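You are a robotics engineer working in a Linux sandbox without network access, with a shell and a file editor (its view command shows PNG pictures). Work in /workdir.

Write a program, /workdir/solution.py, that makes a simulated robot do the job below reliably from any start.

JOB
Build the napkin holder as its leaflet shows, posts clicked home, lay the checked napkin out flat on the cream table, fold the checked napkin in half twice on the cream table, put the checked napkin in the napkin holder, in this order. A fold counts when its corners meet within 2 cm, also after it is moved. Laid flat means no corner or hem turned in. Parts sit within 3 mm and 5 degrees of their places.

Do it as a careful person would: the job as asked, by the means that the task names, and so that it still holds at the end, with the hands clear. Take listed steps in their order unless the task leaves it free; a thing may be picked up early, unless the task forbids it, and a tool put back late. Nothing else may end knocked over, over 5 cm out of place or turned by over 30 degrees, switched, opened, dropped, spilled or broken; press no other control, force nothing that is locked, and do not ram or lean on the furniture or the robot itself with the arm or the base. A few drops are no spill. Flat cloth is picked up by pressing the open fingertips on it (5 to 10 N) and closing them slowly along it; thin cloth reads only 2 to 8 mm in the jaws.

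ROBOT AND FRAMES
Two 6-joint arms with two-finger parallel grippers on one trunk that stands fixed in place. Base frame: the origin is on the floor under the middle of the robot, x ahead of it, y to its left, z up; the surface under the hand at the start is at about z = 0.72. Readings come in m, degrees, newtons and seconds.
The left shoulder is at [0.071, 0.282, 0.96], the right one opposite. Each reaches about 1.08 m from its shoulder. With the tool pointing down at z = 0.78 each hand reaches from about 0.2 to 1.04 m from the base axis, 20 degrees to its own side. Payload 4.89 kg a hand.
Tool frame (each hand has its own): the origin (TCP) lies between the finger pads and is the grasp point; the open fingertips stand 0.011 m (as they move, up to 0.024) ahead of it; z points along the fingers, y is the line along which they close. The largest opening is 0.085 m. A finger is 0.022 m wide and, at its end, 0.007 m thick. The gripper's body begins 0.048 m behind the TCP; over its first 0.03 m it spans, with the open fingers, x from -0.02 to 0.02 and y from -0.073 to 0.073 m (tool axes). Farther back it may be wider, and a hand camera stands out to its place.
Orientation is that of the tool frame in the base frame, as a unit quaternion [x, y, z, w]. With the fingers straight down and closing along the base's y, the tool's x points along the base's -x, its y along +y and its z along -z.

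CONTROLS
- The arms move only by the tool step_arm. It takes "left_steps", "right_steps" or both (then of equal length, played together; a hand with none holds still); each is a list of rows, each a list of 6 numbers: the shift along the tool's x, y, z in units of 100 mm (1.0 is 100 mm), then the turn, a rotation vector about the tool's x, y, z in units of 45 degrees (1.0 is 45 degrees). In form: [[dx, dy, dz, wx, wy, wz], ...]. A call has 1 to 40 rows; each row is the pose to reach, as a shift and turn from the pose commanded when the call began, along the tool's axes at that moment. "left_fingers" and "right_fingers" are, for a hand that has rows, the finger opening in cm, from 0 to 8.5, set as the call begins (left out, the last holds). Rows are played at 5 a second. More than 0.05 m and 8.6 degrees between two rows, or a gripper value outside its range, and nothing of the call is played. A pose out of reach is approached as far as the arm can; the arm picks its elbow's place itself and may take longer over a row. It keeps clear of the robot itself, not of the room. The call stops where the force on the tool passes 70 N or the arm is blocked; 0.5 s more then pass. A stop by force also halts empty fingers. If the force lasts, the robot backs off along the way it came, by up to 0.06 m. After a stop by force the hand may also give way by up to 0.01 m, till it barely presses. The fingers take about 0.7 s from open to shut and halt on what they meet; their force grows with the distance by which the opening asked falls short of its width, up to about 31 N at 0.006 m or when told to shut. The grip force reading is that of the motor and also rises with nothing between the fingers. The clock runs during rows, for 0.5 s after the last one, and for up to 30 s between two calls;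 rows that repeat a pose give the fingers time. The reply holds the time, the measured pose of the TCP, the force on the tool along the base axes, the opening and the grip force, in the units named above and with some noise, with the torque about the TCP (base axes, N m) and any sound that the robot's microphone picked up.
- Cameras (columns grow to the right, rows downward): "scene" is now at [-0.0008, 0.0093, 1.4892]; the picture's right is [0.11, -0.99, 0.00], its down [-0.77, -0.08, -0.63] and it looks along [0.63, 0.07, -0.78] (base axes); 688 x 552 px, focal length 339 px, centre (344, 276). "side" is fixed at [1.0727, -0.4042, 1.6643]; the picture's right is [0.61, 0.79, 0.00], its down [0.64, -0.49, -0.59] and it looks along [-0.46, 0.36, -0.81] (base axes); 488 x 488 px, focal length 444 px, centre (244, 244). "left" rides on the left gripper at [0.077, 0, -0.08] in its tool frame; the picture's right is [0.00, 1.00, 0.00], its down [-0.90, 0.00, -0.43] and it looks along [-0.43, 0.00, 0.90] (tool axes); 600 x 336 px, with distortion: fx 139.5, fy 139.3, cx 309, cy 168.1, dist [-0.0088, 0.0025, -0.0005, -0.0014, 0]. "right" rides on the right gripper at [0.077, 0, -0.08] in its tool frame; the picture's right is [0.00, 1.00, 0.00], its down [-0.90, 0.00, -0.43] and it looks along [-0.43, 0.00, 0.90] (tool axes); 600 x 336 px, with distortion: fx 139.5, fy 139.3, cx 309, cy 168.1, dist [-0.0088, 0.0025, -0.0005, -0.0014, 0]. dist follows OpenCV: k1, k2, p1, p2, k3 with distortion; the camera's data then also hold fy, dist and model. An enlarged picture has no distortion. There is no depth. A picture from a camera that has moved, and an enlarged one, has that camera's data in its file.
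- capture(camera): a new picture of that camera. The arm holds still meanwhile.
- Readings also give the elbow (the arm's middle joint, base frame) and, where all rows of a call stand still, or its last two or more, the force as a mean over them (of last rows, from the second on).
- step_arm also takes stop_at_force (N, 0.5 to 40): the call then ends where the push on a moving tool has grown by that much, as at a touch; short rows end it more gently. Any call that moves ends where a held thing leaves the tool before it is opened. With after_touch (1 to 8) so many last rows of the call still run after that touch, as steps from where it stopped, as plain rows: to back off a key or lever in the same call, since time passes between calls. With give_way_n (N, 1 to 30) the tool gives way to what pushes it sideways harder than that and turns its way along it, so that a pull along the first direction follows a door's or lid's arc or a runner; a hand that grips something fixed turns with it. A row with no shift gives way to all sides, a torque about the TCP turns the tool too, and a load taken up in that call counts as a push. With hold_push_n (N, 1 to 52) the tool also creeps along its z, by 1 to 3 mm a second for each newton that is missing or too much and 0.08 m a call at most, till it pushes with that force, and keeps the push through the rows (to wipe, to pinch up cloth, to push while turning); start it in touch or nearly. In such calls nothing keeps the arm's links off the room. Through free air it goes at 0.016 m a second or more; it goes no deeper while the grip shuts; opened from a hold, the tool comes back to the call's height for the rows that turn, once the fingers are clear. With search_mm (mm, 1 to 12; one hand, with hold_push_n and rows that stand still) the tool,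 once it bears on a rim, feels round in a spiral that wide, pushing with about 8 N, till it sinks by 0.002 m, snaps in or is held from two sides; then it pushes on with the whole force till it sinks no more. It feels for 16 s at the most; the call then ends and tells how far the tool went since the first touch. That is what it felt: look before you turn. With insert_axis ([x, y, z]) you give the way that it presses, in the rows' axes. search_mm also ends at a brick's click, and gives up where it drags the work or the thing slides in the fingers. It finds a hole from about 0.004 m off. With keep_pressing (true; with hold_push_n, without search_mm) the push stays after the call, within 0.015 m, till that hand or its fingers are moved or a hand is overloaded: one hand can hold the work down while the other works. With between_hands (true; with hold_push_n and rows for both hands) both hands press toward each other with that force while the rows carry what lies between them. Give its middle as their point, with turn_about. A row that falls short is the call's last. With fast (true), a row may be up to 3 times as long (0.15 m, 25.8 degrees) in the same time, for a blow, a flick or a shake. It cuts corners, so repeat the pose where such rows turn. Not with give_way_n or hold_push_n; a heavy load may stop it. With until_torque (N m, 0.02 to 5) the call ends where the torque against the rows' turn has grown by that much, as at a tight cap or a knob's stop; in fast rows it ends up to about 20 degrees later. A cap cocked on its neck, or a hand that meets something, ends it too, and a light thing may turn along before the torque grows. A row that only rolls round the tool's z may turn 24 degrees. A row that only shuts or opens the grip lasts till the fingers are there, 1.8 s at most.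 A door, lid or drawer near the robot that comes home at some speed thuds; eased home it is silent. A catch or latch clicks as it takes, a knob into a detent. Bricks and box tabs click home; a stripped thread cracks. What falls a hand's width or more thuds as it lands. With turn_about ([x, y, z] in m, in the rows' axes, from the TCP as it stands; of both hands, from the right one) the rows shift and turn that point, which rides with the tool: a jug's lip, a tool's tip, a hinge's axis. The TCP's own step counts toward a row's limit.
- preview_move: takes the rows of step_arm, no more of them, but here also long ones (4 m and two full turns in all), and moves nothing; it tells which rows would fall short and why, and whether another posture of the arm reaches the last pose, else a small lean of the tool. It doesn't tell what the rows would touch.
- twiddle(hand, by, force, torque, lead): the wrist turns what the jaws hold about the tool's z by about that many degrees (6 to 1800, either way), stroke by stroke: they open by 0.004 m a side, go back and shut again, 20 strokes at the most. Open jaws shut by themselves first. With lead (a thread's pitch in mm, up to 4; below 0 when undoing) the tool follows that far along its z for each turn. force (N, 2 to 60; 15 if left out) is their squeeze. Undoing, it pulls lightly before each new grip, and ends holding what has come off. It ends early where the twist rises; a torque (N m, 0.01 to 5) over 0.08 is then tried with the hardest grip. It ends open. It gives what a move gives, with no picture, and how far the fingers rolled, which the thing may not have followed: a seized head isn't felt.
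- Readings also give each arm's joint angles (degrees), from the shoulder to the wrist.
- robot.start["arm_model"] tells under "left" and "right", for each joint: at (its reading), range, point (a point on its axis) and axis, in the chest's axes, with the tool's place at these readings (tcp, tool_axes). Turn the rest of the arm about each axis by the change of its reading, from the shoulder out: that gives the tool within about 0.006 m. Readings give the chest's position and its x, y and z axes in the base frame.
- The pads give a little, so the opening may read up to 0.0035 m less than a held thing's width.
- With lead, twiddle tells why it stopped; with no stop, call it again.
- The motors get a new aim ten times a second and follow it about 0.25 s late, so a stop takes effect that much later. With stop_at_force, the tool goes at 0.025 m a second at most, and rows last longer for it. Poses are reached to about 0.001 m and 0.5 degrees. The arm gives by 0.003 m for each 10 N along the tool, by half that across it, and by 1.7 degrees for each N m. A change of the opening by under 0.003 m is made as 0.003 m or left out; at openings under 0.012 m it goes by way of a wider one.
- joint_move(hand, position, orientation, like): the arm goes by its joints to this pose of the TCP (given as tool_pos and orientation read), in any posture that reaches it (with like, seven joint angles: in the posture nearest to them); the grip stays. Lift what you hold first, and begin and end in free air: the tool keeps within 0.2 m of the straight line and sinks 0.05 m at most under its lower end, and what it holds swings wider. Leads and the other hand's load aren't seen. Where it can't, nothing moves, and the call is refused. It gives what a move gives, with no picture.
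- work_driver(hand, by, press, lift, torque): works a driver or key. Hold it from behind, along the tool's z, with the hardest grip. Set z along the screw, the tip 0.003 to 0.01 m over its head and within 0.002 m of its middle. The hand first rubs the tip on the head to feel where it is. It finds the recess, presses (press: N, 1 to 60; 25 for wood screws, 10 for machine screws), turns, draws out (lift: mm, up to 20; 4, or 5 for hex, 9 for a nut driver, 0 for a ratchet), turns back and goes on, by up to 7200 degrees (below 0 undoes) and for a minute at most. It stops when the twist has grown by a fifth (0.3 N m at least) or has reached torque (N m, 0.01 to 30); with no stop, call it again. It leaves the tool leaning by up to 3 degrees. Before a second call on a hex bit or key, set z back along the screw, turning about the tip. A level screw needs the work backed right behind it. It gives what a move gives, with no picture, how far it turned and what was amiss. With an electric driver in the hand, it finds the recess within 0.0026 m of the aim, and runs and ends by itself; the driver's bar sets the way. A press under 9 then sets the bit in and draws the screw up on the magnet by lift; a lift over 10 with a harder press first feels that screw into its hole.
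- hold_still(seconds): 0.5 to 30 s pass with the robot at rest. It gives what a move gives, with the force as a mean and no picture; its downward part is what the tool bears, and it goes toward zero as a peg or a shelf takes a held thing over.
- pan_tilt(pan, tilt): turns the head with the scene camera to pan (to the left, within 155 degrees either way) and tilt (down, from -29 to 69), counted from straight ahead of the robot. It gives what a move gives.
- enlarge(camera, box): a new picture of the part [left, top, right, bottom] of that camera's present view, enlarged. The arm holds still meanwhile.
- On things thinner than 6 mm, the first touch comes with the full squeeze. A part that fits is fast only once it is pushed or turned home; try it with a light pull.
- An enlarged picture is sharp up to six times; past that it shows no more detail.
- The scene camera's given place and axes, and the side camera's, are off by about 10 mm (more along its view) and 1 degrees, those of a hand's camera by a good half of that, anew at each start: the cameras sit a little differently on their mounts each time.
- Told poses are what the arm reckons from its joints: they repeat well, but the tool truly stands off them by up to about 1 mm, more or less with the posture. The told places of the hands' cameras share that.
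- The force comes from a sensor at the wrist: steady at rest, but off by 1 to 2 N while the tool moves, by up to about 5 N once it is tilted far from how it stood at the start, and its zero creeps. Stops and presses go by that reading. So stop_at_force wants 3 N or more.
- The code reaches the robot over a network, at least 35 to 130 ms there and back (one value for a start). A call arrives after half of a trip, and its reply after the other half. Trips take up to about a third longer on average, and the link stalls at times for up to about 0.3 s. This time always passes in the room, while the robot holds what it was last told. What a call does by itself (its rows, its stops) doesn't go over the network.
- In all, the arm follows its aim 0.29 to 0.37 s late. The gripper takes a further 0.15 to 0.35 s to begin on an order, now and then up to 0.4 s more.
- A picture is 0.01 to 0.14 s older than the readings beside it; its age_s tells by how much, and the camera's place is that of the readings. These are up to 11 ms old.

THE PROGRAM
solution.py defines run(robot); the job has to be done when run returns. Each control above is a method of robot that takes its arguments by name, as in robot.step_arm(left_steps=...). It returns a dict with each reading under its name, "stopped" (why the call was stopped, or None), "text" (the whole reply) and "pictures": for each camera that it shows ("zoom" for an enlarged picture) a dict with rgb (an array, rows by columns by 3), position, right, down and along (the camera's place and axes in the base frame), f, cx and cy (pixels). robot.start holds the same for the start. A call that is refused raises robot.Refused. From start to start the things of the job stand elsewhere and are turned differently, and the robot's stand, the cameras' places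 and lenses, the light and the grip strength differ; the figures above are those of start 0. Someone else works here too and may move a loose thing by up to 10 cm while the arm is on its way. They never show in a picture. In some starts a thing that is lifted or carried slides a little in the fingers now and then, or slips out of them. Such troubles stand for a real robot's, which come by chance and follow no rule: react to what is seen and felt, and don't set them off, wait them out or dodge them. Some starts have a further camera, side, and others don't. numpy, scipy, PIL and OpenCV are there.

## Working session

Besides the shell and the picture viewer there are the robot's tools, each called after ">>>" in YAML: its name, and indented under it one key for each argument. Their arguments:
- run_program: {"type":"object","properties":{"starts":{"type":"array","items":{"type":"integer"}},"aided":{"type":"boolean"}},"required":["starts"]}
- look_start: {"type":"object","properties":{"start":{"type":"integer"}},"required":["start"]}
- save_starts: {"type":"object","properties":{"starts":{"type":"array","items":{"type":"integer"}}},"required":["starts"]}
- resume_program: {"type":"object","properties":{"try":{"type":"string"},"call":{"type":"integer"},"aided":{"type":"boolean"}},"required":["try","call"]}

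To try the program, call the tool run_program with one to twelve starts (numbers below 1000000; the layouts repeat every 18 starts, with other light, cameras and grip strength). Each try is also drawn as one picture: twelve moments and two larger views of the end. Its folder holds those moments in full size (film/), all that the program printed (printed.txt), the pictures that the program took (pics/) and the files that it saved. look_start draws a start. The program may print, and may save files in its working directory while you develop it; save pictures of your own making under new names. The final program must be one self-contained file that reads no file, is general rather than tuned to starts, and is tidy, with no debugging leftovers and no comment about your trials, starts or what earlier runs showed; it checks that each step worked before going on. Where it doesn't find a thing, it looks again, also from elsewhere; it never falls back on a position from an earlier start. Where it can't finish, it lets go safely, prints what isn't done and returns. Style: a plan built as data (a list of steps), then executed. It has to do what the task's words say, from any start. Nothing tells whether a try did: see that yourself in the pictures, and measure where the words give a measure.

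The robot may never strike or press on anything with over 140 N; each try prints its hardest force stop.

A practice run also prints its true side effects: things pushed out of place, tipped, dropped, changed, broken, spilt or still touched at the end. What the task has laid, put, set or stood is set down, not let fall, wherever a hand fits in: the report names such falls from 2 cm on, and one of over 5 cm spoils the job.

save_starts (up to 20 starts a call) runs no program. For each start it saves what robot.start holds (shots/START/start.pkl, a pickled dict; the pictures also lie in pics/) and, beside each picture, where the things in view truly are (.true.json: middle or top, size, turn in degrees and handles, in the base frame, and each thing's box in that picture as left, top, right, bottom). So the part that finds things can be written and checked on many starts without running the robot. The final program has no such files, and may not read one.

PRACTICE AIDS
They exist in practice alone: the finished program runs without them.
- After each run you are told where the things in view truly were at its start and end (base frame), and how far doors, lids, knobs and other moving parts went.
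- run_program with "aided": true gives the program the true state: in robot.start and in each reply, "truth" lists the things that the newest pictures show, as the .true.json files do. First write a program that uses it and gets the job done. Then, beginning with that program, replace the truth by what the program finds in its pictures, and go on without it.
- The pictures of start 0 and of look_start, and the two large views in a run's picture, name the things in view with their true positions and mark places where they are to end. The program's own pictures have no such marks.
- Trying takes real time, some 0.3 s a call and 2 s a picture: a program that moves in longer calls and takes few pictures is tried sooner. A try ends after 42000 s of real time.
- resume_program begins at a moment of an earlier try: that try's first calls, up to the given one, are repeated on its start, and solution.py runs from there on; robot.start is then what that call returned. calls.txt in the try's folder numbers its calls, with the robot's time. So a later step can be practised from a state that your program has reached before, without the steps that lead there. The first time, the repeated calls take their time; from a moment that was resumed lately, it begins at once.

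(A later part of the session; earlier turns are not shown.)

```bash
cd /workdir; cat mock.py; cat strip.py; cat tmp/sc3.py; cat src/eye.py
```

```text
"""offline kinematic mock of the cloth stage, for all layouts"""
import sys,os,pickle,time,traceback
sys.path.insert(0,'/workdir'); import lib
os.chdir('/workdir/tmp/mock')
g=lib.load('core','eye','fit','find','outline','bench','build','hands','room','flat','fold','dev','main'); globals().update(g); g['DETAIL']=g['AGAIN']=False
BASES={0:(.67,.046),1:(.79,.045),2:(.84,.045),3:(.69,.045),4:(.59,-.355),5:(.74,-.005),6:(.64,-.105),7:(.44,-.105),8:(.69,-.055),9:(.49,.145),10:(.84,-.305),11:(.84,-.205),13:(.89,.045),14:(.59,-.455),15:(.84,-.055),16:(.54,-.005)}
class Robot:
    class Refused(Exception): pass
    def __init__(s,n):
        s.start=pickle.load(open(f'/workdir/shots/{n}/start.pkl','rb')); s.base=vec(*BASES[n],TABLE); s.holder=s.base.copy()
        s.T={h:pose(s.start[h+'_tool_pos'],Rotation.from_quat(s.start[h+'_orientation']).as_matrix()) for h in HANDS}; s.o={h:.085 for h in HANDS}; s.t=0
        s.mount={h:np.linalg.inv(s.T[h])@camera_frame(s.start['pictures'][h]) for h in HANDS}
        s.cloth=(s.base+(0,.4,0),20,.17,.13,0); s.bad=[]; s.minapart=1
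    def reply(s,**k):
        r=dict(t=s.t,text='',stopped=None,**k)
        for h in HANDS: r.update({h+'_tool_pos':s.T[h][:3,3].copy(),h+'_orientation':Rotation.from_matrix(s.T[h][:3,:3]).as_quat(),h+'_opening':s.o[h],h+'_ft_force':[0,0,0],h+'_gripper_force':0})
        return r
    def step_arm(s,**k):
        T0={h:s.T[h].copy() for h in HANDS}; n=max(len(k.get(h+'_steps',[])) for h in HANDS)
        for i in range(n):
            for h in HANDS:
                if h+'_steps' not in k: continue
                r=np.array(k[h+'_steps'][i]); T=T0[h]@pose(r[:3]/10,rotation(r[3:]*np.pi/4)); d,a=gap_between(s.T[h],T)
                if d>.05 or a>8.6: s.bad.append(('row',h,round(d,3),round(a,1)))
                s.T[h]=T; m=s.bench.rig.arms[h].margin(T)
                if m<2: s.bad.append((s.stage,h,T[:3,3].round(2).tolist(),round(m)))
                else:
                    b=hand_balls(round(s.o[h],3)).copy(); b[:,:3]=apply(T,b[:,:3]); rr=room_around(b,s.bench.blocks()[1:])
                    if rr<0.001: s.bad.append((s.stage,h,'room',T[:3,3].round(2).tolist(),round(rr,3)))
            if all(s.bench.rig.arms[h].solve(s.T[h]) is not None for h in HANDS):
                a=apart(s.bench,s.T)
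                if a<0.0: s.bad.append((s.stage,'apart',round(a,3)))
            if k.get('stop_at_force')==3 and 'left_steps' in k and norm((s.T['left']-s.T['right'])[:3,3])>(.39 if s.cloth[3]<.1 else .26): break
        for h in HANDS:
            if h+'_fingers' in k: s.o[h]=max(k[h+'_fingers']/100,.003 if s.stage in('fold','put_away','after release') else .002)
        s.t+=n/5+.6
        return s.reply()
    def enlarge(s,camera,box):
        C=s.T[camera]@s.mount[camera]; l,t,r,b=box; z=min(600/(r-l),332/(b-t)); f=139.5*z; cx=300-((l+r)/2-309)*z; cy=166-((t+b)/2-168)*z
        u,v=np.meshgrid(np.arange(600)+.5,np.arange(332)+.5); d=np.dstack([(u-cx)/f,(v-cy)/f,np.ones_like(u)])@C[:3,:3].T
        P=C[:3,3]+d*((TABLE-C[2,3])/np.minimum(d[...,2],-1e-3))[...,None]; Q=P-s.base
        im=np.zeros((332,600,3))+(90,60,30); im[(Q[...,0]>-.245)&(Q[...,0]<.435)&(Q[...,1]<.66)]=(220,200,170)
        im[(Q[...,0]>.15)&(Q[...,1]<.05)&(Q[...,1]>-.4)]=(160,160,165); im[(abs(Q[...,1]+.77)<.13)&(abs(Q[...,0])<.1)]=(200,60,50)
        im[np.abs(P-s.bench.holder[:3,3])[...,:2].max(-1)<.127]=(80,75,72)
        c,yaw,a,b,cut=s.cloth; L=(P-c)@turn(UP,yaw); L[...,0]+=L[...,1]*.07*('K' in os.environ and a>.3 and b>.3); m=(abs(L[...,0])<a/2+.003)&(abs(L[...,1])<b/2+.003)&(L[...,0]+L[...,1]<(a+b)/2+.01-cut)
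        im[m]=(70,110,170); im[m&((abs(wrap(L[...,0],.083))<.003)|(abs(wrap(L[...,1],.083))<.003))&(np.abs(L[...,:2]).max(-1)<.162)&(np.abs(L[...,:2]).min(-1)<.12)]=(205,200,215)
        return s.reply(pictures={'zoom':dict(rgb=im.astype(np.uint8),position=C[:3,3],right=C[:3,0],down=C[:3,1],along=C[:3,2],f=f,cx=cx,cy=cy)})
def test(n):
    r=Robot(n); b=r.bench=Bench(r); B=r.base; open('log.txt','w'); said=[]
    g['note']=lambda *a: said.append(' '.join(map(str,a))) if a[0] in('blunt','plan fetch','fold','plan','plan turn','turn','TROUBLE','sweep','crease','no low view','DEBUGFAIL') else None
    if 'D' not in os.environ: g['dbg']=g['dbg_cloth']=lambda *a:None
    b.holder=pose(B+UP*.012-AHEAD*(.09 if B[0]>.78 else 0)); b.fitted={s:(POST if s[0]=='post' else SLAT) for s in SEATS}; b.back=B[0]+.147
    b.table=np.array([B+vec(x,y,0) for x,y in((-.245,-1.2),(.32,-1.2),(.32,.66),(-.245,.66))]); b.napkin=r.cloth[0]
    for e in b.eyes.values(): e.white=np.log(vec(232,212,182))-np.log(vec(232,212,182)).mean()
    g['check_holder']=g['track_holder']=lambda *a:True; g['rise']=g['stagger']=lambda *a:.005
    def pull(bench,seat,shift):
        bench.holder=shifted(bench.holder,shift)
        if r.next==1: st()
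    g['pull_holder']=pull
    def wrapf(name,before,after):
        o=ORIG.setdefault(name,g[name])
        def w(*a):
            r.stage=name; before(*a); x=o(*a); after(*a); r.stage='after '+name; return x
        g[name]=w
    nop=lambda *a:None; r.k=0; r.next=None
    def sp(bench,nap,plan):
        sh=plan.grasp.shape; plan=plan.landing; w=heading(plan.way); r.k+=sh is SQUARE
        r.cloth=(plan.centre,w,.42,.07,0) if sh is CONE else (plan.centre+plan.way*.1,w-45,.328,.328,.33) if sh is TRIANGLE else (plan.centre,w+2,.328,.328,.1*(r.k==1) if 'F' not in os.environ else .05*(r.k<=3))
    def fo(bench,nap,plan,*a): r.next=plan and (plan.centre,heading(plan.way),.156,.331 if not bench.hems else .156,0)
    def st(*a): r.next=(at_height(b.holder[:3,3],TABLE),0,.16,.16,0)
    def rel(*a):
        if r.next: r.cloth,r.next=r.next,None
    def tn(bench,nap,place,angle):
        c,yaw,*rest=r.cloth; r.cloth=(place+turn(UP,angle)@at_height(c-nap.middle,0),yaw+angle,*rest)
    wrapf('turn_napkin',nop,tn); wrapf('spread_out',nop,sp); wrapf('fold',fo,nop); wrapf('put_away',st,nop); wrapf('release',nop,rel)
    r.stage='start'; t=time.time()
    try:
        for h in HANDS: b.park(h)
        for step in PLAN[9:]: g[step.action.__name__](b,*step.arguments)
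        if 'U' in os.environ: r.k=0; r.next=1; g['clear_spot'](b); r.cloth,r.next=r.next,None; g['lay_flat'](b); g['fold_once'](b); r.k=0; g['lay_flat'](b)
        res='ok'
    except Trouble as e: res=f'{step.name}: {e}'
    seen={}
    for x in r.bad: seen.setdefault(x[:3] if x[2]=='room' else x[:2],x)
    print(n,BASES[n],res,'spot',None if b.spot is None else b.spot[:2].round(2),'holder',b.holder[:2,3].round(2),'t',round(r.t),'cpu',round(time.time()-t),len(r.bad),list(seen.values())[:5],''.join('\n      '+x for x in said[-int(os.environ.get('N',6)):]),flush=True)
ORIG={}
for n in map(int,sys.argv[1:]) if sys.argv[1:] else BASES: test(n)
#!/usr/bin/env python3
"builds the tidy program: strip.py [out]"
import ast,sys,re,builtins
src=''.join(open(f'/workdir/src/{n}.py').read() for n in 'core eye fit find outline bench build hands room flat fold main'.split())
lines=src.split('\n'); drop=set()
def debug(v):
    if isinstance(v,ast.IfExp): v=v.body
    return isinstance(v,ast.Call) and isinstance(v.func,ast.Name) and (v.func.id=='note' or v.func.id.startswith('dbg'))
for n in ast.walk(ast.parse(src)):
    if isinstance(n,ast.Expr) and debug(n.value): drop|=set(range(n.lineno-1,n.end_lineno))
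out='\n'.join(l for i,l in enumerate(lines) if i not in drop)
tree=ast.parse(out); open(sys.argv[1] if sys.argv[1:] else '/workdir/solution.py','w').write(out)
loads=[n.id for n in ast.walk(tree) if isinstance(n,ast.Name) and isinstance(n.ctx,ast.Load)]
attrs=[n.attr for n in ast.walk(tree) if isinstance(n,ast.Attribute) and isinstance(n.ctx,ast.Load)]
stores={n.id for n in ast.walk(tree) if isinstance(n,ast.Name) and isinstance(n.ctx,ast.Store)}|{n.name for n in ast.walk(tree) if isinstance(n,(ast.FunctionDef,ast.ClassDef,ast.ExceptHandler))}|{n.arg for n in ast.walk(tree) if isinstance(n,ast.arg)}|{(a.asname or a.name) for n in ast.walk(tree) if isinstance(n,(ast.Import,ast.ImportFrom)) for a in n.names}
print('undefined',{x for x in loads if x not in stores and not hasattr(builtins,x)})
print('unused top',[x for x in stores if x and x not in loads and x not in attrs and not x.startswith('_')])
print('unused attrs',{n.attr for n in ast.walk(tree) if isinstance(n,ast.Attribute) and isinstance(n.ctx,ast.Store) and n.attr not in attrs})
for f in ast.walk(tree):
    if isinstance(f,ast.FunctionDef):
        l={n.id for n in ast.walk(f) if isinstance(n,ast.Name) and isinstance(n.ctx,ast.Load)}
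        u={n.id for n in ast.walk(f) if isinstance(n,ast.Name) and isinstance(n.ctx,ast.Store)}|{a.arg for a in f.args.args}
        if u-l-{'_','self'}: print('unused in',f.name,u-l-{'_','self'})
print(len(out.split('\n')),'lines; long',[i+1 for i,l in enumerate(out.split('\n')) if len(l)>140])
import sys; sys.path.insert(0,'tmp')
from sc import *
for f in sorted(glob.glob('runs/091*/t*_loose2.pkl')):
    m=pickle.load(open(f[:-1],'rb')); c=m['corners']; v=mk(f); v.white=table_white(v); tip=at_height(m['tip'],TABLE+.004); mid=held_line(m['tools'])[0]; h=unit(held_line(m['tools'])[1]); h*=np.sign(h@(tip-mid)); u=np.cross(UP,h); u*=np.sign(u@(tip-mid)); out=unit(u+h)
    plan,*_,dyed=S.close_up(v,tip); rim=plan.places(np.argwhere(dyed)); tip=rim[np.argmax(rim@out)]
    e=S.stagger(v,tip,out); cv2.putText(S.STEPS[-1],f'{f[14:23]} {1000*max(norm(a-b) for a in c for b in c):.0f} e{1000*e:.0f}',(2,24),0,.7,(0,0,255),2)
for name,top,slant,tip,out,true,xy in cases():
    if name.startswith('161/t06'): S.stagger(top,tip,out)
ims=[cv2.resize(i,(260,260),interpolation=cv2.INTER_AREA) for i in S.STEPS]; cv2.imwrite('tmp/k.png',np.vstack([np.hstack(ims[i:i+7]) for i in range(0,len(ims),7)]))


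# ---------------------------------------------------------------- pictures

class View:
    """An undistorted picture; `frame` holds the camera's place and its right, down and along axes."""

    def __init__(self, picture, trim=np.eye(4), white=None):
        self.rgb, self.white = picture["rgb"], white
        self.told = camera_frame(picture)
        self.frame = self.told @ trim
        self.f, self.centre = picture["f"], vec(picture["cx"], picture["cy"]) - 0.5
        self.logs = np.log(cv2.GaussianBlur(self.rgb.astype(np.float32), (0, 0), 0.7) + 12)
        self.fingers = []

    @property
    def place(self):
        return self.frame[:3, 3]

    def project(self, points):
        local = (np.asarray(points) - self.place) @ self.frame[:3, :3]
        return self.centre + self.f * local[..., :2] / np.maximum(local[..., 2:], 1e-4)

    def scale(self, points):
        """Pixels to the metre at these points."""
        return self.f / np.maximum((points - self.place) @ self.frame[:3, 2], 0.02)

    def sample(self, pixels, image=None):
        """Colours at the pixels; NaN outside the picture."""
        image = self.rgb.astype(np.float32) if image is None else image
        grid = pixels.astype(np.float32).reshape(len(pixels), -1, 2)
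        colours = cv2.remap(image, grid, None, cv2.INTER_LINEAR, borderValue=(np.nan,) * 3)
        return colours.reshape(pixels.shape[:-1] + image.shape[2:])


def camera_frame(picture):
    axes = np.column_stack([picture["right"], picture["down"], picture["along"]])
    return pose(picture["position"], Rotation.from_matrix(axes).as_matrix())


class Eye:
    """The camera on one hand; `trim` corrects its told place and `white` is the table's tint in it."""

    def __init__(self, rig, hand):
        self.rig, self.hand = rig, hand
        self.lens = View(rig.robot.start["pictures"][hand])
        self.mount = np.linalg.inv(rig.tool(hand)) @ self.lens.told
        self.trim, self.white = np.eye(4), None

    def look(self, points=None):
        """An enlarged picture that takes in the points as far as it can, or else the whole view."""
        tool, size = self.rig.tool(self.hand), vec(*self.lens.rgb.shape[1::-1])
        low, high = vec(0, 0), size
        if points is not None:
            self.lens.frame = tool @ self.mount @ self.trim
            pixels = self.lens.project(points).clip(0, size)
            low, high = pixels.min(0), pixels.max(0)
        half = np.maximum((high - low) / 2, 24)
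        middle = ((low + high) / 2).clip(half, size - half)
        box = np.r_[np.floor(middle - half), np.ceil(middle + half)].astype(int).tolist()
        picture = self.rig.call("enlarge", camera=self.hand, box=box)["pictures"]["zoom"]
        # The camera's place is reckoned from the tool's reading, so that the two can't disagree.
        place = self.rig.place(self.hand) + camera_frame(picture)[:3, :3] @ self.mount[:3, :3].T @ self.mount[:3, 3]
        view = View({**picture, "position": place}, self.trim, self.white)
        view.fingers = [(fingers_shape(round(self.rig.opening(self.hand), 3)), tool)]
        if self.white is None:
            view.white = self.white = table_white(view)
        return view

    def aim(self, target, distance, axes, slope=0.2):
        """The tool pose with these axes whose camera sees the target, at that slope towards the fingers."""
        return pose(target - axes @ (unit((-slope, 0, 1)) * distance + self.mount[:3, 3]), axes)
```

```bash
cd /workdir; cat src/dev.py; sed -n 1,140p src/bench.py
```

```text
import os, time, pickle, traceback
np.set_printoptions(precision=4, suppress=True, linewidth=150)
START = int(os.getcwd().split('start')[-1].split('_')[0]) if 'start' in os.getcwd() else -1
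T0 = time.time()
_call = Rig.call
def _logged(self, name, **k):
    r = _call(self, name, **k)
    self.n = getattr(self, 'n', 0) + 1
    extra = [l for l in r['text'].split('\n') if not l.startswith(('t:', 'left_', 'right_', 'chest', 'head', 'left j', 'right j')) and 'times; it has' not in l]
    with open('log.txt', 'a') as f:
        f.write(f"#{self.n} t={self.state['t']} real={time.time()-T0:.0f} {name} " + str({a: (len(b) if a.endswith('_steps') else b) for a, b in k.items()}) + ''.join(
            f" | {h[0]} {self.state[h+'_tool_pos']} F{self.state[h+'_ft_force']} o={self.state[h+'_opening']} g={self.state[h+'_gripper_force']}" for h in HANDS if h + '_steps' in k) + ' ' + ' / '.join(extra) + '\n')
    return r
Rig.call = _logged
def note(*a):
    with open('log.txt', 'a') as f:
        print('   >>', *a, file=f)
def truth(rig, name):
    return [t for t in rig.state.get('truth', []) if t['name'] == name]
def snap(rig, cam, p, rad, tag):
    "dev picture about world point p"
    if cam in HANDS:
        c = dict(f=139.5, cx=309, cy=168); d = apply(np.linalg.inv(rig.tool(cam)), p) - vec(.077, 0, -.08)
        v = vec(d[1], d @ vec(-.903, 0, -.43), d @ vec(-.43, 0, .903)); W, H = 600, 336
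    else:
        if not hasattr(rig, 'sc') or rig.sc[0] != rig.state['head pan, tilt']:
            rig.sc = rig.state['head pan, tilt'], rig.call('capture', camera='scene')['pictures']['scene']
        c = rig.sc[1]; d = p - c['position']; v = vec(d @ c['right'], d @ c['down'], d @ c['along']); H, W = c['rgb'].shape[:2]
    u = c['cx'] + c['f'] * v[0] / v[2]; w = c['cy'] + c['f'] * v[1] / v[2]; r = c['f'] * rad / v[2]
    rx = min(r * W / H, W / 2); r = min(r, H / 2); u = np.clip(u, rx, W - rx); w = np.clip(w, r, H - r)
    pic = rig.call('enlarge', camera=cam, box=[int(u - rx), int(w - r), int(u + rx), int(w + r)])['pictures']['zoom']
    cv2.imwrite(f's{rig.n:03d}_{tag}.png', pic['rgb'][:, :, ::-1])
    return pic
def dbg(view, tag, *things):
    global DBG
    DBG = globals().get('DBG', 0) + 1
    k = 2 if tag == 'stock' else 1
    im = cv2.resize(view.rgb, None, fx=k, fy=k, interpolation=cv2.INTER_CUBIC)
    for shape, frame in things:
        for p in visible_edges(view, shape, frame, [t for t in things if t[0] is not shape])[1]:
            cv2.circle(im, (int((p[0] * k + (k - 1) / 2) * 8), int((p[1] * k + (k - 1) / 2) * 8)), 5, (0, 255, 0), -1, cv2.LINE_AA, 3)
    cv2.imwrite(f'd{DBG:03d}_{tag}.jpg', im[:, :, ::-1])
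    pickle.dump((dict(rgb=view.rgb, told=view.told, frame=view.frame, f=view.f, centre=view.centre, white=view.white, fingers=[(s.boxes, f) for s, f in view.fingers]), [(s.boxes, f) for s, f in things]), open(f'd{DBG:03d}_{tag}.pkl', 'wb'))
    note('pic', DBG, tag)
LAST = {}
def _px(napkin, p):
    c = napkin.plan.cells(p); return int((napkin.plan.count - c[1]) * 2), int((napkin.plan.count - c[0]) * 2)
def dbg_cloth(bench, view, napkin, whole):
    global DBG
    DBG = globals().get('DBG', 0) + 1
    t = truth(bench.rig, 'checked napkin'); t = t[0] if t else None
    pickle.dump((dict(rgb=view.rgb, told=view.told, frame=view.frame, f=view.f, centre=view.centre, white=view.white, fingers=[(s.boxes, f) for s, f in view.fingers]), []), open(f'd{DBG:03d}_cloth.pkl', 'wb'))
    pickle.dump(dict(truth=t, table=bench.table, holder=bench.holder, spot=bench.spot, trail=bench.trail, back=(bench.back, bench.back_end), middle=None if napkin is None else napkin.middle, call=bench.rig.n, fitted=list(bench.fitted), eyes={h: (e.mount, e.trim, e.white, e.lens.f, e.lens.centre) for h, e in bench.eyes.items()}, more={k: v for k, v in vars(bench).items() if k not in ('rig', 'eyes', 'fitted', 'loose', 'load', 'rounds', 'seen')}), open(f'd{DBG:03d}_state.pk', 'wb'))
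    if napkin is None:
        cv2.imwrite(f'c{DBG:03d}.jpg', view.rgb[:, :, ::-1]); return note('pic', DBG, 'no napkin')
    im = np.nan_to_num(napkin.plan.draw(view, view.rgb.astype(np.float32)))[::-1, ::-1, ::-1].astype(np.uint8)
    im = cv2.resize(im, None, fx=2, fy=2, interpolation=cv2.INTER_CUBIC)
    for p in napkin.rim[::3]: cv2.circle(im, _px(napkin, p), 1, (0, 255, 255), -1)
    sq = napkin.share > 0.6
    if sq: cv2.polylines(im, [np.array([_px(napkin, p) for p in napkin.corners])], True, (0, 160, 0), 1)
    for k, p in enumerate(t['own_corners'] if t else []): cv2.circle(im, _px(napkin, np.array(p)), 5, (0, 0, 255), 2); cv2.putText(im, str(k), _px(napkin, np.array(p) + (0.01, 0, 0)), 0, 0.6, (0, 0, 255), 2)
    _, a, b = napkin.box()
    text = f"#{bench.rig.n} a={napkin.share:.3f} box={norm(a):.3f}x{norm(b):.3f}" + (f" gap={max(g[0] for g in napkin.gaps()):.3f}" if sq else '') + (f" open={t['lies_open']} top={t['top_z']}" if t else '')
    u, v = _px(napkin, napkin.middle); u, v = np.clip(u, 270, 630), np.clip(v, 270, 630)
    LAST.update(im=im, napkin=napkin, name=f'c{DBG:03d}.jpg', crop=(slice(v - 270, v + 270), slice(u - 270, u + 270)))
    cv2.putText(im, text, (u - 268, v + 262), 0, 0.48, (0, 0, 0), 3); cv2.putText(im, text, (u - 268, v + 262), 0, 0.48, (255, 255, 255), 1)
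    cv2.imwrite(LAST['name'], im[LAST['crop']])
    c = np.array(t['own_corners']) if t else None
    note('cloth', DBG, text, '' if whole else 'CUT', '' if t is None else f"d={[round(1000 * norm(c[i] - c[j])) for i, j in ((0, 1), (1, 2), (2, 3), (3, 0), (0, 2), (1, 3))]} z={(1000 * (c[:, 2] - TABLE)).round().astype(int).tolist()}")
def dbg_plan(tag, tools):
    for hand, T in tools.items():
        p = apply(T, UP * 0.02); y = T[:3, 1] * (0.008 if tag == 'sweep' else 0.028)
        if LAST and LAST['napkin'] is not None:
            cv2.line(LAST['im'], _px(LAST['napkin'], p - y), _px(LAST['napkin'], p + y), (255, 0, 255) if hand == 'left' else (0, 255, 0), 3)
            cv2.imwrite(LAST['name'], LAST['im'][LAST['crop']])
    note(tag, [(h[0], T[:2, 3].round(3).tolist(), round(swing_and_yaw(T[:3, :3])[1]), round(np.degrees(np.arccos(min(1, -T[2, 2]))))) for h, T in tools.items()])
def dbg_map(free):
    cv2.imwrite('map.png', cv2.resize(free[::-1, ::-1].astype(np.uint8) * 255, None, fx=2, fy=2, interpolation=cv2.INTER_NEAREST))
def dbg_hands(bench, tag, hands, box=(195, 90, 425, 280)):
    if not DETAIL: return
    for h in hands:
        pic = bench.rig.call('enlarge', camera=h, box=list(box))['pictures']['zoom']
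        cv2.imwrite(f's{bench.rig.n:03d}{h[0]}_{tag}.jpg', pic['rgb'][:, 60:-60, ::-1])
        t = truth(bench.rig, 'checked napkin')
        if t:
            c = np.array(t[0]['own_corners']); k = apply(np.linalg.inv(bench.rig.tool(h)), c) * 1000
            note(tag, 'o', bench.rig.opening(h), ((c - (0, 0, TABLE)) * 1000).round().astype(int).tolist(), 'd', [round(1000 * norm(c[i] - c[j])) for i, j in ((0, 1), (1, 2), (2, 3), (3, 0), (0, 2), (1, 3))], 'tool', k[np.linalg.norm(k, axis=1) < 50].round().astype(int).tolist())
DETAIL = False
def dbg_cap():
    if time.time() - T0 > CAP: raise TimeUp()
class TimeUp(Exception): pass

CAP = 6800
def dbg_hang(bench):
    if not DETAIL: return
    rig = bench.rig; p = (rig.place('left') + rig.place('right')) / 2 - UP * 0.17
    if 'side' in rig.robot.start['pictures']:
        c = rig.robot.start['pictures']['side']; d = p - c['position']; v = vec(d @ c['right'], d @ c['down'], d @ c['along'])
        r = c['f'] * 0.3 / v[2]; u, w = (np.clip(c[k] + c['f'] * v[i] / v[2], r, 488 - r) for i, k in enumerate(('cx', 'cy')))
        pic = rig.call('enlarge', camera='side', box=[int(u - r), int(w - r), int(u + r), int(w + r)])['pictures']['zoom']
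        cv2.imwrite(f's{rig.n:03d}s_hang.jpg', pic['rgb'][:, :, ::-1])
    try: snap(rig, 'scene', p, 0.25, 'hang')
    except Exception as e: note('snap', e)
RNG = np.random.default_rng(START + 1)
def variant(name, options):
    choice = options[RNG.integers(len(options))]
    note('variant', name, choice)
    return choice
def dbg_round(plan):
    dbg_plan('round', plan.tools)
    grasp, L = plan.grasp, plan.landing
    note('plan', {CONE: 'cone', TRIANGLE: 'tri', SQUARE: 'sq'}[grasp.shape], round(plan.cost, 2), round(grasp.cost, 2), '', 'scrape' * L.scraped, ''.join('d' if norm(h.drag) else 'b' for h in grasp.holds.values()), 'push', 6, 'spin', round(plan.spin), 'way', round(heading(L.way)), 'run', round(L.run - grasp.shape.length / 2, 2), L.centre[:2])
AGAIN = True
def dbg_again():
    note('FINISHED', round(time.time() - T0))
    if AGAIN and time.time() - T0 < CAP - 900: raise Spoilt('once more')
def dbg_even(bench, napkin, holds):
    if not DETAIL or len(bench.hems) > 1: return
    out = []
    for h, hold in holds.items():
        view = bench.eyes[h].look(area(hold.point, 0.1, 0)); p = at_height(fingertips(bench, h), TABLE + 0.003); inw = unit(at_height(napkin.middle - p, 0))
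        d = [stripe_offset(view, p + hold.across * s * (CHECK - hold.bite / 2), hold.across * s, inw * 0.012) for s in (1, -1)]
        out.append([None if x is None else round(1000 * x, 1) for x in d])
    note('even', out, 'across', hold.across[:2].round(2))
def dbg_parallax(bench, napkin):
    if not DETAIL: return
    global DBG
    for y in (0.2, -0.2):
        m = at_height(napkin.middle, TABLE); look_down(bench, m + LEFT * y, 0.42)
        h = min(HANDS, key=lambda h: norm(bench.rig.place(h) - m - LEFT * y)); view = bench.eyes[h].look(area(m, 0.22, 0)); DBG += 1
        pickle.dump((dict(rgb=view.rgb, told=view.told, frame=view.frame, f=view.f, centre=view.centre, white=view.white, fingers=[(s.boxes, f) for s, f in view.fingers]), []), open(f'd{DBG:03d}_par.pkl', 'wb'))

def dbg_corner(view):
    global DBG
    if not DETAIL: return
    DBG += 1
    cv2.imwrite(f'k{DBG:03d}.png', view.rgb[:, :, ::-1])
    pickle.dump((dict(rgb=view.rgb, told=view.told, frame=view.frame, f=view.f, centre=view.centre, white=view.white, fingers=[(s.boxes, f) for s, f in view.fingers]), []), open(f'd{DBG:03d}_corner.pkl', 'wb'))
def dbg_result(bench, across, height):
    t = truth(bench.rig, 'checked napkin'); c = np.array(t[0]['own_corners']) if t else np.zeros((4, 3))
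    note('RESULT', DBG, 'across %.0f rise %.0f' % (1000 * across, 1000 * height), 'true', round(1000 * max(norm(a - b) for a in c for b in c)), 'xy', round(1000 * max(norm((a - b)[:2]) for a in c for b in c)), 'z', (1000 * (c[:, 2] - .733)).round().astype(int).tolist())

def keep(bench, view, tag, **more):
    t = truth(bench.rig, 'checked napkin'); c = np.array(t[0]['own_corners']) if t else None
    name = f't{bench.rig.n:04d}_{tag}'
    cv2.imwrite(name + '.jpg', view.rgb[:, :, ::-1])
    pickle.dump((dict(rgb=view.rgb, told=view.told, frame=view.frame, f=view.f, centre=view.centre, white=view.white, fingers=[(s.boxes, f) for s, f in view.fingers]), []), open(name + '.pkl', 'wb'))
    pickle.dump(dict(corners=c, hems=bench.hems, holder=bench.holder, tools=present(bench, HANDS), **more), open(name + '.pk', 'wb'))
    if c is not None: note('TIP', tag, round(1000 * max(norm(a - b) for a in c for b in c)), ((c - (0, 0, TABLE)) * 1000).round().astype(int).tolist())
def dbg_tip(bench, tag, hems, offset, cams=1):
    if not hems: return
    order = sorted(HANDS, key=lambda h: -fingertips(bench, h) @ hems[0]); p = fingertips(bench, order[0]) + hems[0] * 0.012 + offset
    for k, h in enumerate(order[:cams]): keep(bench, bench.eyes[h].look(p + SIGNS * 0.03), f'{tag}{k}', tip=p)
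    if cams > 2: keep(bench, View(snap(bench.rig, 'scene', p, 0.08, tag)), f'{tag}2', tip=p)
def dbg_low(bench, tip, out, *views):
    for k, view in enumerate(views): keep(bench, view, f'end{k}', tip=tip)
    blocks = bench.blocks()
    for lean, angle, hand, side in itertools.product((15, 30, 0), (0, 25, -25, 45, -45), HANDS[::-1], (90, -90)):
        arm, eye, way = bench.rig.arms[hand], bench.eyes[hand], direction(heading(out) + angle)
        axes = leaning(-way, lean) @ facing(heading(way) + side)
        tool = pose(tip - way * 0.32 + UP * 0.14 - axes @ eye.mount[:3, 3], axes)
        if bench.room(hand, tool, WIDE, blocks) > 0.012 and arm.margin(tool) > 8:
            bench.take_over(hand); bench.travel(hand, tool, fingers=WIDE)
            return keep(bench, eye.look(area(tip, 0.05)), 'end2', tip=tip)
    note('no low view')
def _safe(f):
    def g(*a, **k):
        try: return f(*a, **k)
        except Exception as e: note('DEBUGFAIL', f.__name__, repr(e)[:150])
    return g
dbg_result, dbg_corner, dbg_even, dbg_parallax, dbg, dbg_cloth, dbg_plan, dbg_hands, dbg_hang, dbg_round, dbg_map = map(_safe, (dbg_result, dbg_corner, dbg_even, dbg_parallax, dbg, dbg_cloth, dbg_plan, dbg_hands, dbg_hang, dbg_round, dbg_map))
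dbg_tip, dbg_low = map(_safe, (dbg_tip, dbg_low))
STEPS = []
def dbg_steps(view, tip, rim, corners):
    plan = Plan(tip, 0.06, 0.0003, tip[2])
    im = np.ascontiguousarray((255 * (np.nan_to_num(plan.draw(view, view.rgb.astype(np.float32))) / 255) ** .7).astype(np.uint8)[..., ::-1])
    for p in plan.cells(rim)[::3]: im[int(p[0]), int(p[1])] = (0, 255, 0)
    for p in plan.cells(corners): cv2.circle(im, (int(p[1]), int(p[0])), 4, (0, 0, 255), 1)
    STEPS.append(im)


# ---------------------------------------------------------------- the work place and the ways through it

def block(middle, half, axes=None):
    return pose(middle, axes), np.asarray(half, float)


def block_of(shape, frame):
    return frame @ pose(shape.middle), shape.half


def room_around(balls, blocks):
    """The least distance between balls, rows of (middle, radius), and blocks."""
    frames, halves = np.array([b[0] for b in blocks]), np.array([b[1] for b in blocks])
    beyond = np.abs((balls[:, :3] - frames[:, None, :3, 3]) @ frames[:, :3, :3]) - halves[:, None]
    return float((np.linalg.norm(np.maximum(beyond, 0), axis=2) + np.minimum(beyond.max(2), 0) - balls[:, 3]).min())


@functools.cache
def hand_balls(opening):
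    """Balls that fill the hand and its camera; the larger ones are oversized to keep them farther off."""
    tip, y = tip_reach(opening), opening / 2
    half = [(x, y + 0.0035, tip - z, 0.0035) for x in (-0.008, 0, 0.008) for z in (0.003, 0.011)]
    half += [(x, y + 0.007, tip - z, 0.007) for x in (-0.004, 0.004) for z in (0.021, 0.033)]
    half += [(0, y + 0.016, tip - 0.052, 0.016), (0, 0.045 + opening / 8, -0.064, 0.024), (0, 0.015, -0.068, 0.024)]
    middle = [(0, 0, -0.105, 0.048), (0, 0, -0.15, 0.052), (0, 0, -0.2, 0.055), (0.083, 0, -0.09, 0.027)]
    return np.array(half + [(x, -y, z, r) for x, y, z, r in half] + middle)


class Part:
    def __init__(self, shape, frame):
        self.shape, self.frame = shape, frame

    @property
    def place(self):
        return self.frame[:3, 3]


class Load:
    """A part in a hand: `frame` is its frame in the tool's, `origin` where it was taken from."""

    def __init__(self, part, hand, grip, place):
        self.shape, self.origin, self.hand, self.grip = part.shape, part.frame, hand, grip
        self.frame = pose(place * (1, 0, 1), grip.frame[:3, :3].T)

    def tool(self, frame):
        """The tool pose that puts the part in that frame."""
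        return frame @ np.linalg.inv(self.frame)


class Bench:
    """What is known of the table and the things on it; moves the hands past them."""

    def __init__(self, robot):
        self.rig = Rig(robot)
        self.eyes = {hand: Eye(self.rig, hand) for hand in HANDS}
        self.holder = self.table = self.heap = self.load = None
        self.back, self.back_end = 2.0, 2.0
        self.spot = self.berth = self.napkin = self.seen = self.trail = self.onward = None
        self.hems, self.pinches, self.rounds, self.missed = [], [], [], []
        self.turns, self.nearly, self.flipped = 0, 0, False
        self.fitted, self.loose, self.clicked = {}, [], set()

    def things(self, skip=None):
        """The plate and the parts, as (shape, frame)."""
        if self.holder is None:
            return []
        return ([(PLATE, self.holder)] + [(shape, self.holder @ SEATS[seat]) for seat, shape in self.fitted.items()]
                + [(part.shape, part.frame) for part in self.loose if part is not skip])

    def fixtures(self):
        """The table, the robot's stand and trunk, and whatever stands behind the work and beside the table."""
        lean = turn((0, 1, 0), 30)
        blocks = [block((1, 0, TABLE - 1), (2, 2, 1)), block((-0.1, 0, 0.4), (0.28, 0.7, 0.4)), block((-0.2, 0, 0.5), (0.25, 0.06, 1)),
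                  block(vec(self.back, self.back_end - 2, TABLE) + lean[:, 0], (1, 2, 0.33), lean)]
        if self.table is not None:
            (near, _, _), (far, left, _) = self.table.min(0), self.table.max(0)
            blocks += [block((near + 1, left + 1.12, TABLE), (1, 1, 0.2)), block((far + 1.01, 0, TABLE + 1.11), (1, 3, 1))]
        return blocks

    def blocks(self, skip=None):
        """All that the hands have to miss: the fixtures and the things."""
        blocks = self.fixtures()
        blocks += [block_of(SLAB if shape is PLATE else shape, frame) for shape, frame in self.things(skip)]
        if self.holder is not None:
            blocks += [(self.holder @ pose(peg), vec(0.004, 0.004, 0.009)) for peg in PEGS]
        return blocks + ([] if self.heap is None else [self.heap])

    def carries(self, hand):
        return self.load is not None and self.load.hand == hand

    def room(self, hand, tool, opening, blocks, loaded=False):
        """The least distance of hand and wrist from the blocks; below 0 also where the arm can't take the pose."""
        arm = self.rig.arms[hand]
        if arm.margin(tool) < 4:
            return -1.0
        balls = hand_balls(round(opening, 3)).copy()
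        if loaded and self.carries(hand):
            balls = np.r_[balls, np.insert(apply(self.load.frame, self.load.shape.hull), 3, 0.009, axis=1)]
        balls[:, :3] = apply(tool, balls[:, :3])
        other_arm = block(arm.root * (1, -1, 1) + (0.09, 0, 0.24), (0.13, 0.14, 0.35))
        return room_around(np.r_[balls, np.c_[arm.solve(tool)[1][2:], np.full(3, 0.075)]], blocks + [other_arm])

    def passable(self, hand, stops, blocks):
        for begin, end in zip(stops, stops[1:]):
            between, angle = self.rig.arms[hand].line(begin, end)
            count = 2 + int(max(norm(end[:3, 3] - begin[:3, 3]) / 0.025, angle / 8))
            if min(self.room(hand, between(k / count), 0.06, blocks, True) for k in range(1, count)) < 0:
                return False
        return True

    def ways(self, hand, here, goal):
        """The stops between two poses, by ever higher ways; a part is carried low where it can be."""
        arm = self.rig.arms[hand]
        if self.carries(hand):
            yield [here, shifted(goal, UP * (here - goal)[2, 3])]
            yield [here, goal]
        for height in (0.83, 0.92, 1.05):
            first, last = (shifted(frame, UP * max(0, height - frame[2, 3])) for frame in (here, goal))
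            yield [first, last]
            out = direction(heading((first + last)[:3, 3] - 2 * arm.root))
            yield [first, pose(at_height(arm.root + out * 0.5, height + 0.05), facing((arm.yaw(first) + arm.yaw(last)) / 2)), last]

    def travel(self, hand, goal, fingers=None, speed=0.24):
        """Up, across and down to the goal, by the lowest way that is free."""
        here, blocks = self.rig.tool(hand), self.blocks()
        stops = next((stops for stops in self.ways(hand, here, goal) if self.passable(hand, stops, blocks)), None)
        if stops is None:
            raise Trouble(f"no free way for the {hand} hand")
        stops = [b for a, b in zip([here] + stops, stops + [goal]) if not np.allclose(a, b)]
        reply = self.rig.move(hand, *stops or [goal], fingers=fingers, speed=speed)
        if reply["stopped"] or norm(self.rig.place(hand) - goal[:3, 3]) > 0.01:
            raise Trouble(f"the {hand} hand did not get there: {reply['stopped']}")

    def park(self, hand):
        spot = vec(0.33, SIDES[hand] * 0.75, 1.08)
        if norm(self.rig.place(hand) - spot) > 0.05:
            self.travel(hand, pose(spot, facing(SIDES[hand] * 20)))
```

```bash
cd /workdir; cat src/find.py | sed -n 1,90p; cat src/room.py; grep -n "scene\|pan_tilt" src/{core,eye,fit,find,outline,bench,build,hands,room,flat,fold,main}.py
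```

```text
# ---------------------------------------------------------------- finding things

def ramp(values, zero, one):
    return np.clip((values - zero) / (one - zero), 0, 1)


def tint_kept(logs):
    """The share of their tint that colours keep; the camera washes it out of the brightest."""
    return ramp(logs[..., 1:2], np.log(268), np.log(225))


def table_white(view):
    """The table's tint, taken from the brightest of what lies below the camera."""
    colours = Plan(view.place, 0.6, 0.01).draw(view, view.logs).reshape(-1, 3)
    colours = colours[(colours[:, 1] > np.nanpercentile(colours[:, 1], 95) - 0.22) & (tint_kept(colours)[:, 0] > 0.5)]
    return np.median((colours - colours.mean(1, keepdims=True)) / tint_kept(colours), axis=0)


def untinted(view):
    """The logarithms of the picture's red, green and blue, with the table made grey."""
    return cv2.split((view.logs - view.white * tint_kept(view.logs)).astype(np.float32))


def colour_maps(view):
    """How much each pixel looks like the table, the plate, a post, a slat or the napkin."""
    red, green, blue = (cv2.GaussianBlur(colour, (0, 0), 0.8) for colour in untinted(view))
    warm, pink = red - blue, red + blue - 2 * green
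    light = green - np.percentile(green, 90)
    return {"table": ramp(abs(warm), 0.11, 0.06) * ramp(abs(pink), 0.08, 0.04) * ramp(light, -0.9, -0.6),
            PLATE: ramp(warm, -0.07, -0.13) * ramp(warm, -0.4, -0.3) * ramp(pink, -0.04, 0),
            POST: ramp(pink, 0.02, 0.07) * ramp(pink, 0.42, 0.32) * ramp(warm, -0.13, -0.03),
            SLAT: ramp(warm, 0.15, 0.28) * ramp(pink, 0.06, 0.01),
            "napkin": ramp(warm, -0.28, -0.38)}


class Plan:
    """A square map of a level plane; rows run along x and columns along y."""

    def __init__(self, middle, half, cell, z=TABLE):
        self.cell, self.count = cell, int(2 * half / cell)
        self.origin = vec(middle[0] - half, middle[1] - half, z)

    def places(self, cells):
        return self.origin + np.insert(np.asarray(cells, float), 2, 0, axis=-1) * self.cell

    def cells(self, places):
        return (np.asarray(places) - self.origin)[..., :2] / self.cell

    def grid(self):
        return self.places(np.indices((self.count,) * 2).transpose(1, 2, 0))

    def draw(self, view, image):
        return view.sample(view.project(self.grid()), image)

    def outline(self, mask, smoothing):
        """The places in turn round the mask's largest patch."""
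        contours, _ = cv2.findContours(mask.astype(np.uint8), cv2.RETR_EXTERNAL, cv2.CHAIN_APPROX_NONE)
        return ndimage.gaussian_filter1d(self.places(max(contours, key=len)[:, 0, ::-1]), smoothing, axis=0, mode="wrap")


def lookup(view, mask, points, unseen):
    pixels = np.rint(view.project(points)).astype(int)
    shown = ((pixels >= 0) & (pixels < mask.shape[::-1])).all(-1)
    return np.where(shown, mask[pixels[..., 1] * shown, pixels[..., 0] * shown], unseen)


def resting(shape, axes, place):
    """The frame of the shape with these axes as it rests on the given point."""
    return pose(place - UP * (shape.corners @ axes.T)[:, 2].min(), axes)


def match_outline(view, mask, shape, axes, places, yaws, backdrop=None):
    """The resting frame, over the places and yaws, whose outline best fits the mask, and its score."""
    half = np.abs(axes) @ shape.half
    spots = [np.linspace(-h + 0.002, h - 0.002, 2 if h < 0.01 else 3 if h < 0.05 else 7) for h in half[:2]]
    inner = np.array(list(itertools.product(*spots, (0.003, 2 * half[2] - 0.003))))
    gap = 0.004 + min(half[:2]) / 6
    rim = np.array([(x, side * (half[1] + gap), 0) for x in spots[0][::2] for side in (-1, 1)]
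                   + [(side * (half[0] + gap), y, 0) for y in spots[1] for side in (-1, 1)])
    best = (-1.0, None)
    for yaw in yaws if len(places) else ():
        spin = turn(UP, yaw)
        around = places[:, None] + rim @ spin.T
        outer = np.minimum(lookup(view, mask, around, 0.3), lookup(view, mask, around + UP * 2 * half[2], 0.3))
        if backdrop is not None:
            outer = np.maximum(outer, 1 - lookup(view, backdrop, around, 0.3))
        scores = lookup(view, mask, places[:, None] + inner @ spin.T, 0.4).mean(1) - 0.6 * outer.mean(1)
        if scores.max() > best[0]:


# ---------------------------------------------------------------- a place for the napkin

def bare_cells(view, plan):
    """Where the view shows smooth table or the napkin."""
    maps = colour_maps(view)
    grain = np.hypot(*np.gradient(cv2.GaussianBlur(view.logs[..., 1], (0, 0), 0.8)))
    napkin = ndimage.binary_opening(plan.draw(view, maps["napkin"]) > 0.5, iterations=2)
    glare = view.rgb.min(2) > 175
    smooth = plan.draw(view, np.maximum(maps["table"], glare) * ramp(grain, 0.05, 0.025)) > 0.5
    return ndimage.binary_opening(smooth | ndimage.binary_dilation(napkin, iterations=10), np.ones((13, 13)))


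def survey(bench):
    """Find how far the things behind the holder reach; tells how far the holder can slide to the right."""
    holder = bench.holder[:3, 3]
    plan = Plan(holder, 0.9, 0.005)
    places = plan.grid()
    free = on_holder(bench, places, 0.035)
    for y in (-0.35, 0, 0.4):
        view = look_down(bench, at_height(holder + LEFT * y, TABLE), 0.5)
        free |= bare_cells(view, plan)
        dbg(view, 'map')
    taken = ~ndimage.binary_closing(free, iterations=3) & (inside(bench.table, places) > 0.04)
    taken = places[ndimage.binary_opening(taken, np.ones((5, 5)))] - holder
    behind = taken[(taken[:, 0] > 0.12) & (taken[:, 0] < 0.26) & (np.abs(taken[:, 1]) < 0.45)] + holder
    if len(behind):
        bench.back, bench.back_end = max(bench.back, behind[:, 0].min()), behind[:, 1].max() + 0.02
    beside = taken[(np.abs(taken[:, 0]) < 0.1) & (taken[:, 1] < 0)]
    return min(0.45, -beside[:, 1].max(initial=-1) - SLAB.half[0] - 0.02)


def leeway(points, blocks):
    """How far the points on the table stay from the blocks."""
    return room_around(np.c_[points[:, :2], np.full(len(points), TABLE + 0.01), np.zeros(len(points))], blocks)


def clearance(bench, points, blocks):
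    """How far the points on the table stay from its edge and from the blocks."""
    return min(inside(bench.table, points).min(), leeway(points, blocks))


def rim_of(middle, along, length, width):
    """Points round a rectangle whose length lies along that way."""
    spots = np.array([(a, b) for a in (-0.5, 0, 0.5) for b in (-0.5, 0, 0.5)])
    return middle + spots @ (along * length, np.cross(UP, along) * width)


def strain(bench, spot):
    """How awkward it is for the arms to work on a napkin that is spread out about the spot."""
    total = (max(0, spot[0] + 0.24 - bench.table[:, 0].max()) / 0.03) ** 2
    for hand, side in SIDES.items():
        near, far = (norm(at_height(spot + vec(x, side * SIDE / 2, 0) - bench.rig.arms[hand].root, 0))
                     for x in (-SIDE / 2, SIDE / 2))
        total += (max(0, far - 0.8) / 0.1) ** 2 + (max(0, 0.45 - near) / 0.07) ** 2
    return total + (max(0, 0.57 - spot[0]) / 0.06) ** 2 + (max(0, abs(spot[1]) - 0.05) / 0.12) ** 2


def choose_spot(bench):
    """Choose a free spot for the napkin that both hands reach, and a berth for the holder to the right of it."""
    bench.heap = None
    check_holder(bench)
    run, holder, blocks = survey(bench), bench.holder[:3, 3], bench.fixtures()[1:]

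    def cost(spot):
        shift = max(0, holder[1] - spot[1] + 0.43)
        spare = clearance(bench, rim_of(spot, AHEAD, SIDE, SIDE + 0.08), blocks)
        if spare < 0.01 or shift > run + 0.07:
            return np.inf
        return strain(bench, spot) + shift + 20 * max(0, shift - run) + 40 * max(0, 0.035 - spare)

    bench.spot = min(Plan(holder, 0.6, 0.015).grid().reshape(-1, 3), key=cost)
    if cost(bench.spot) == np.inf:
        raise Trouble("there is no room on the table for the napkin")
    shift = np.clip(holder[1] - bench.spot[1] + 0.43, 0, run)
    bench.berth = holder - LEFT * shift - AHEAD * min(0.03, shift / 4)
    note('room', bench.spot, 'run', run, 'shift', shift, 'back', bench.back, bench.back_end, 'holder', holder)


def clear_spot(bench):
    check_holder(bench)
    shift = at_height(np.minimum(bench.berth - bench.holder[:3, 3], 0), 0)
    if shift[1] < -0.025:
        bench.seen = None
        pull_holder(bench, RIGHT_SLAT, shift)
```

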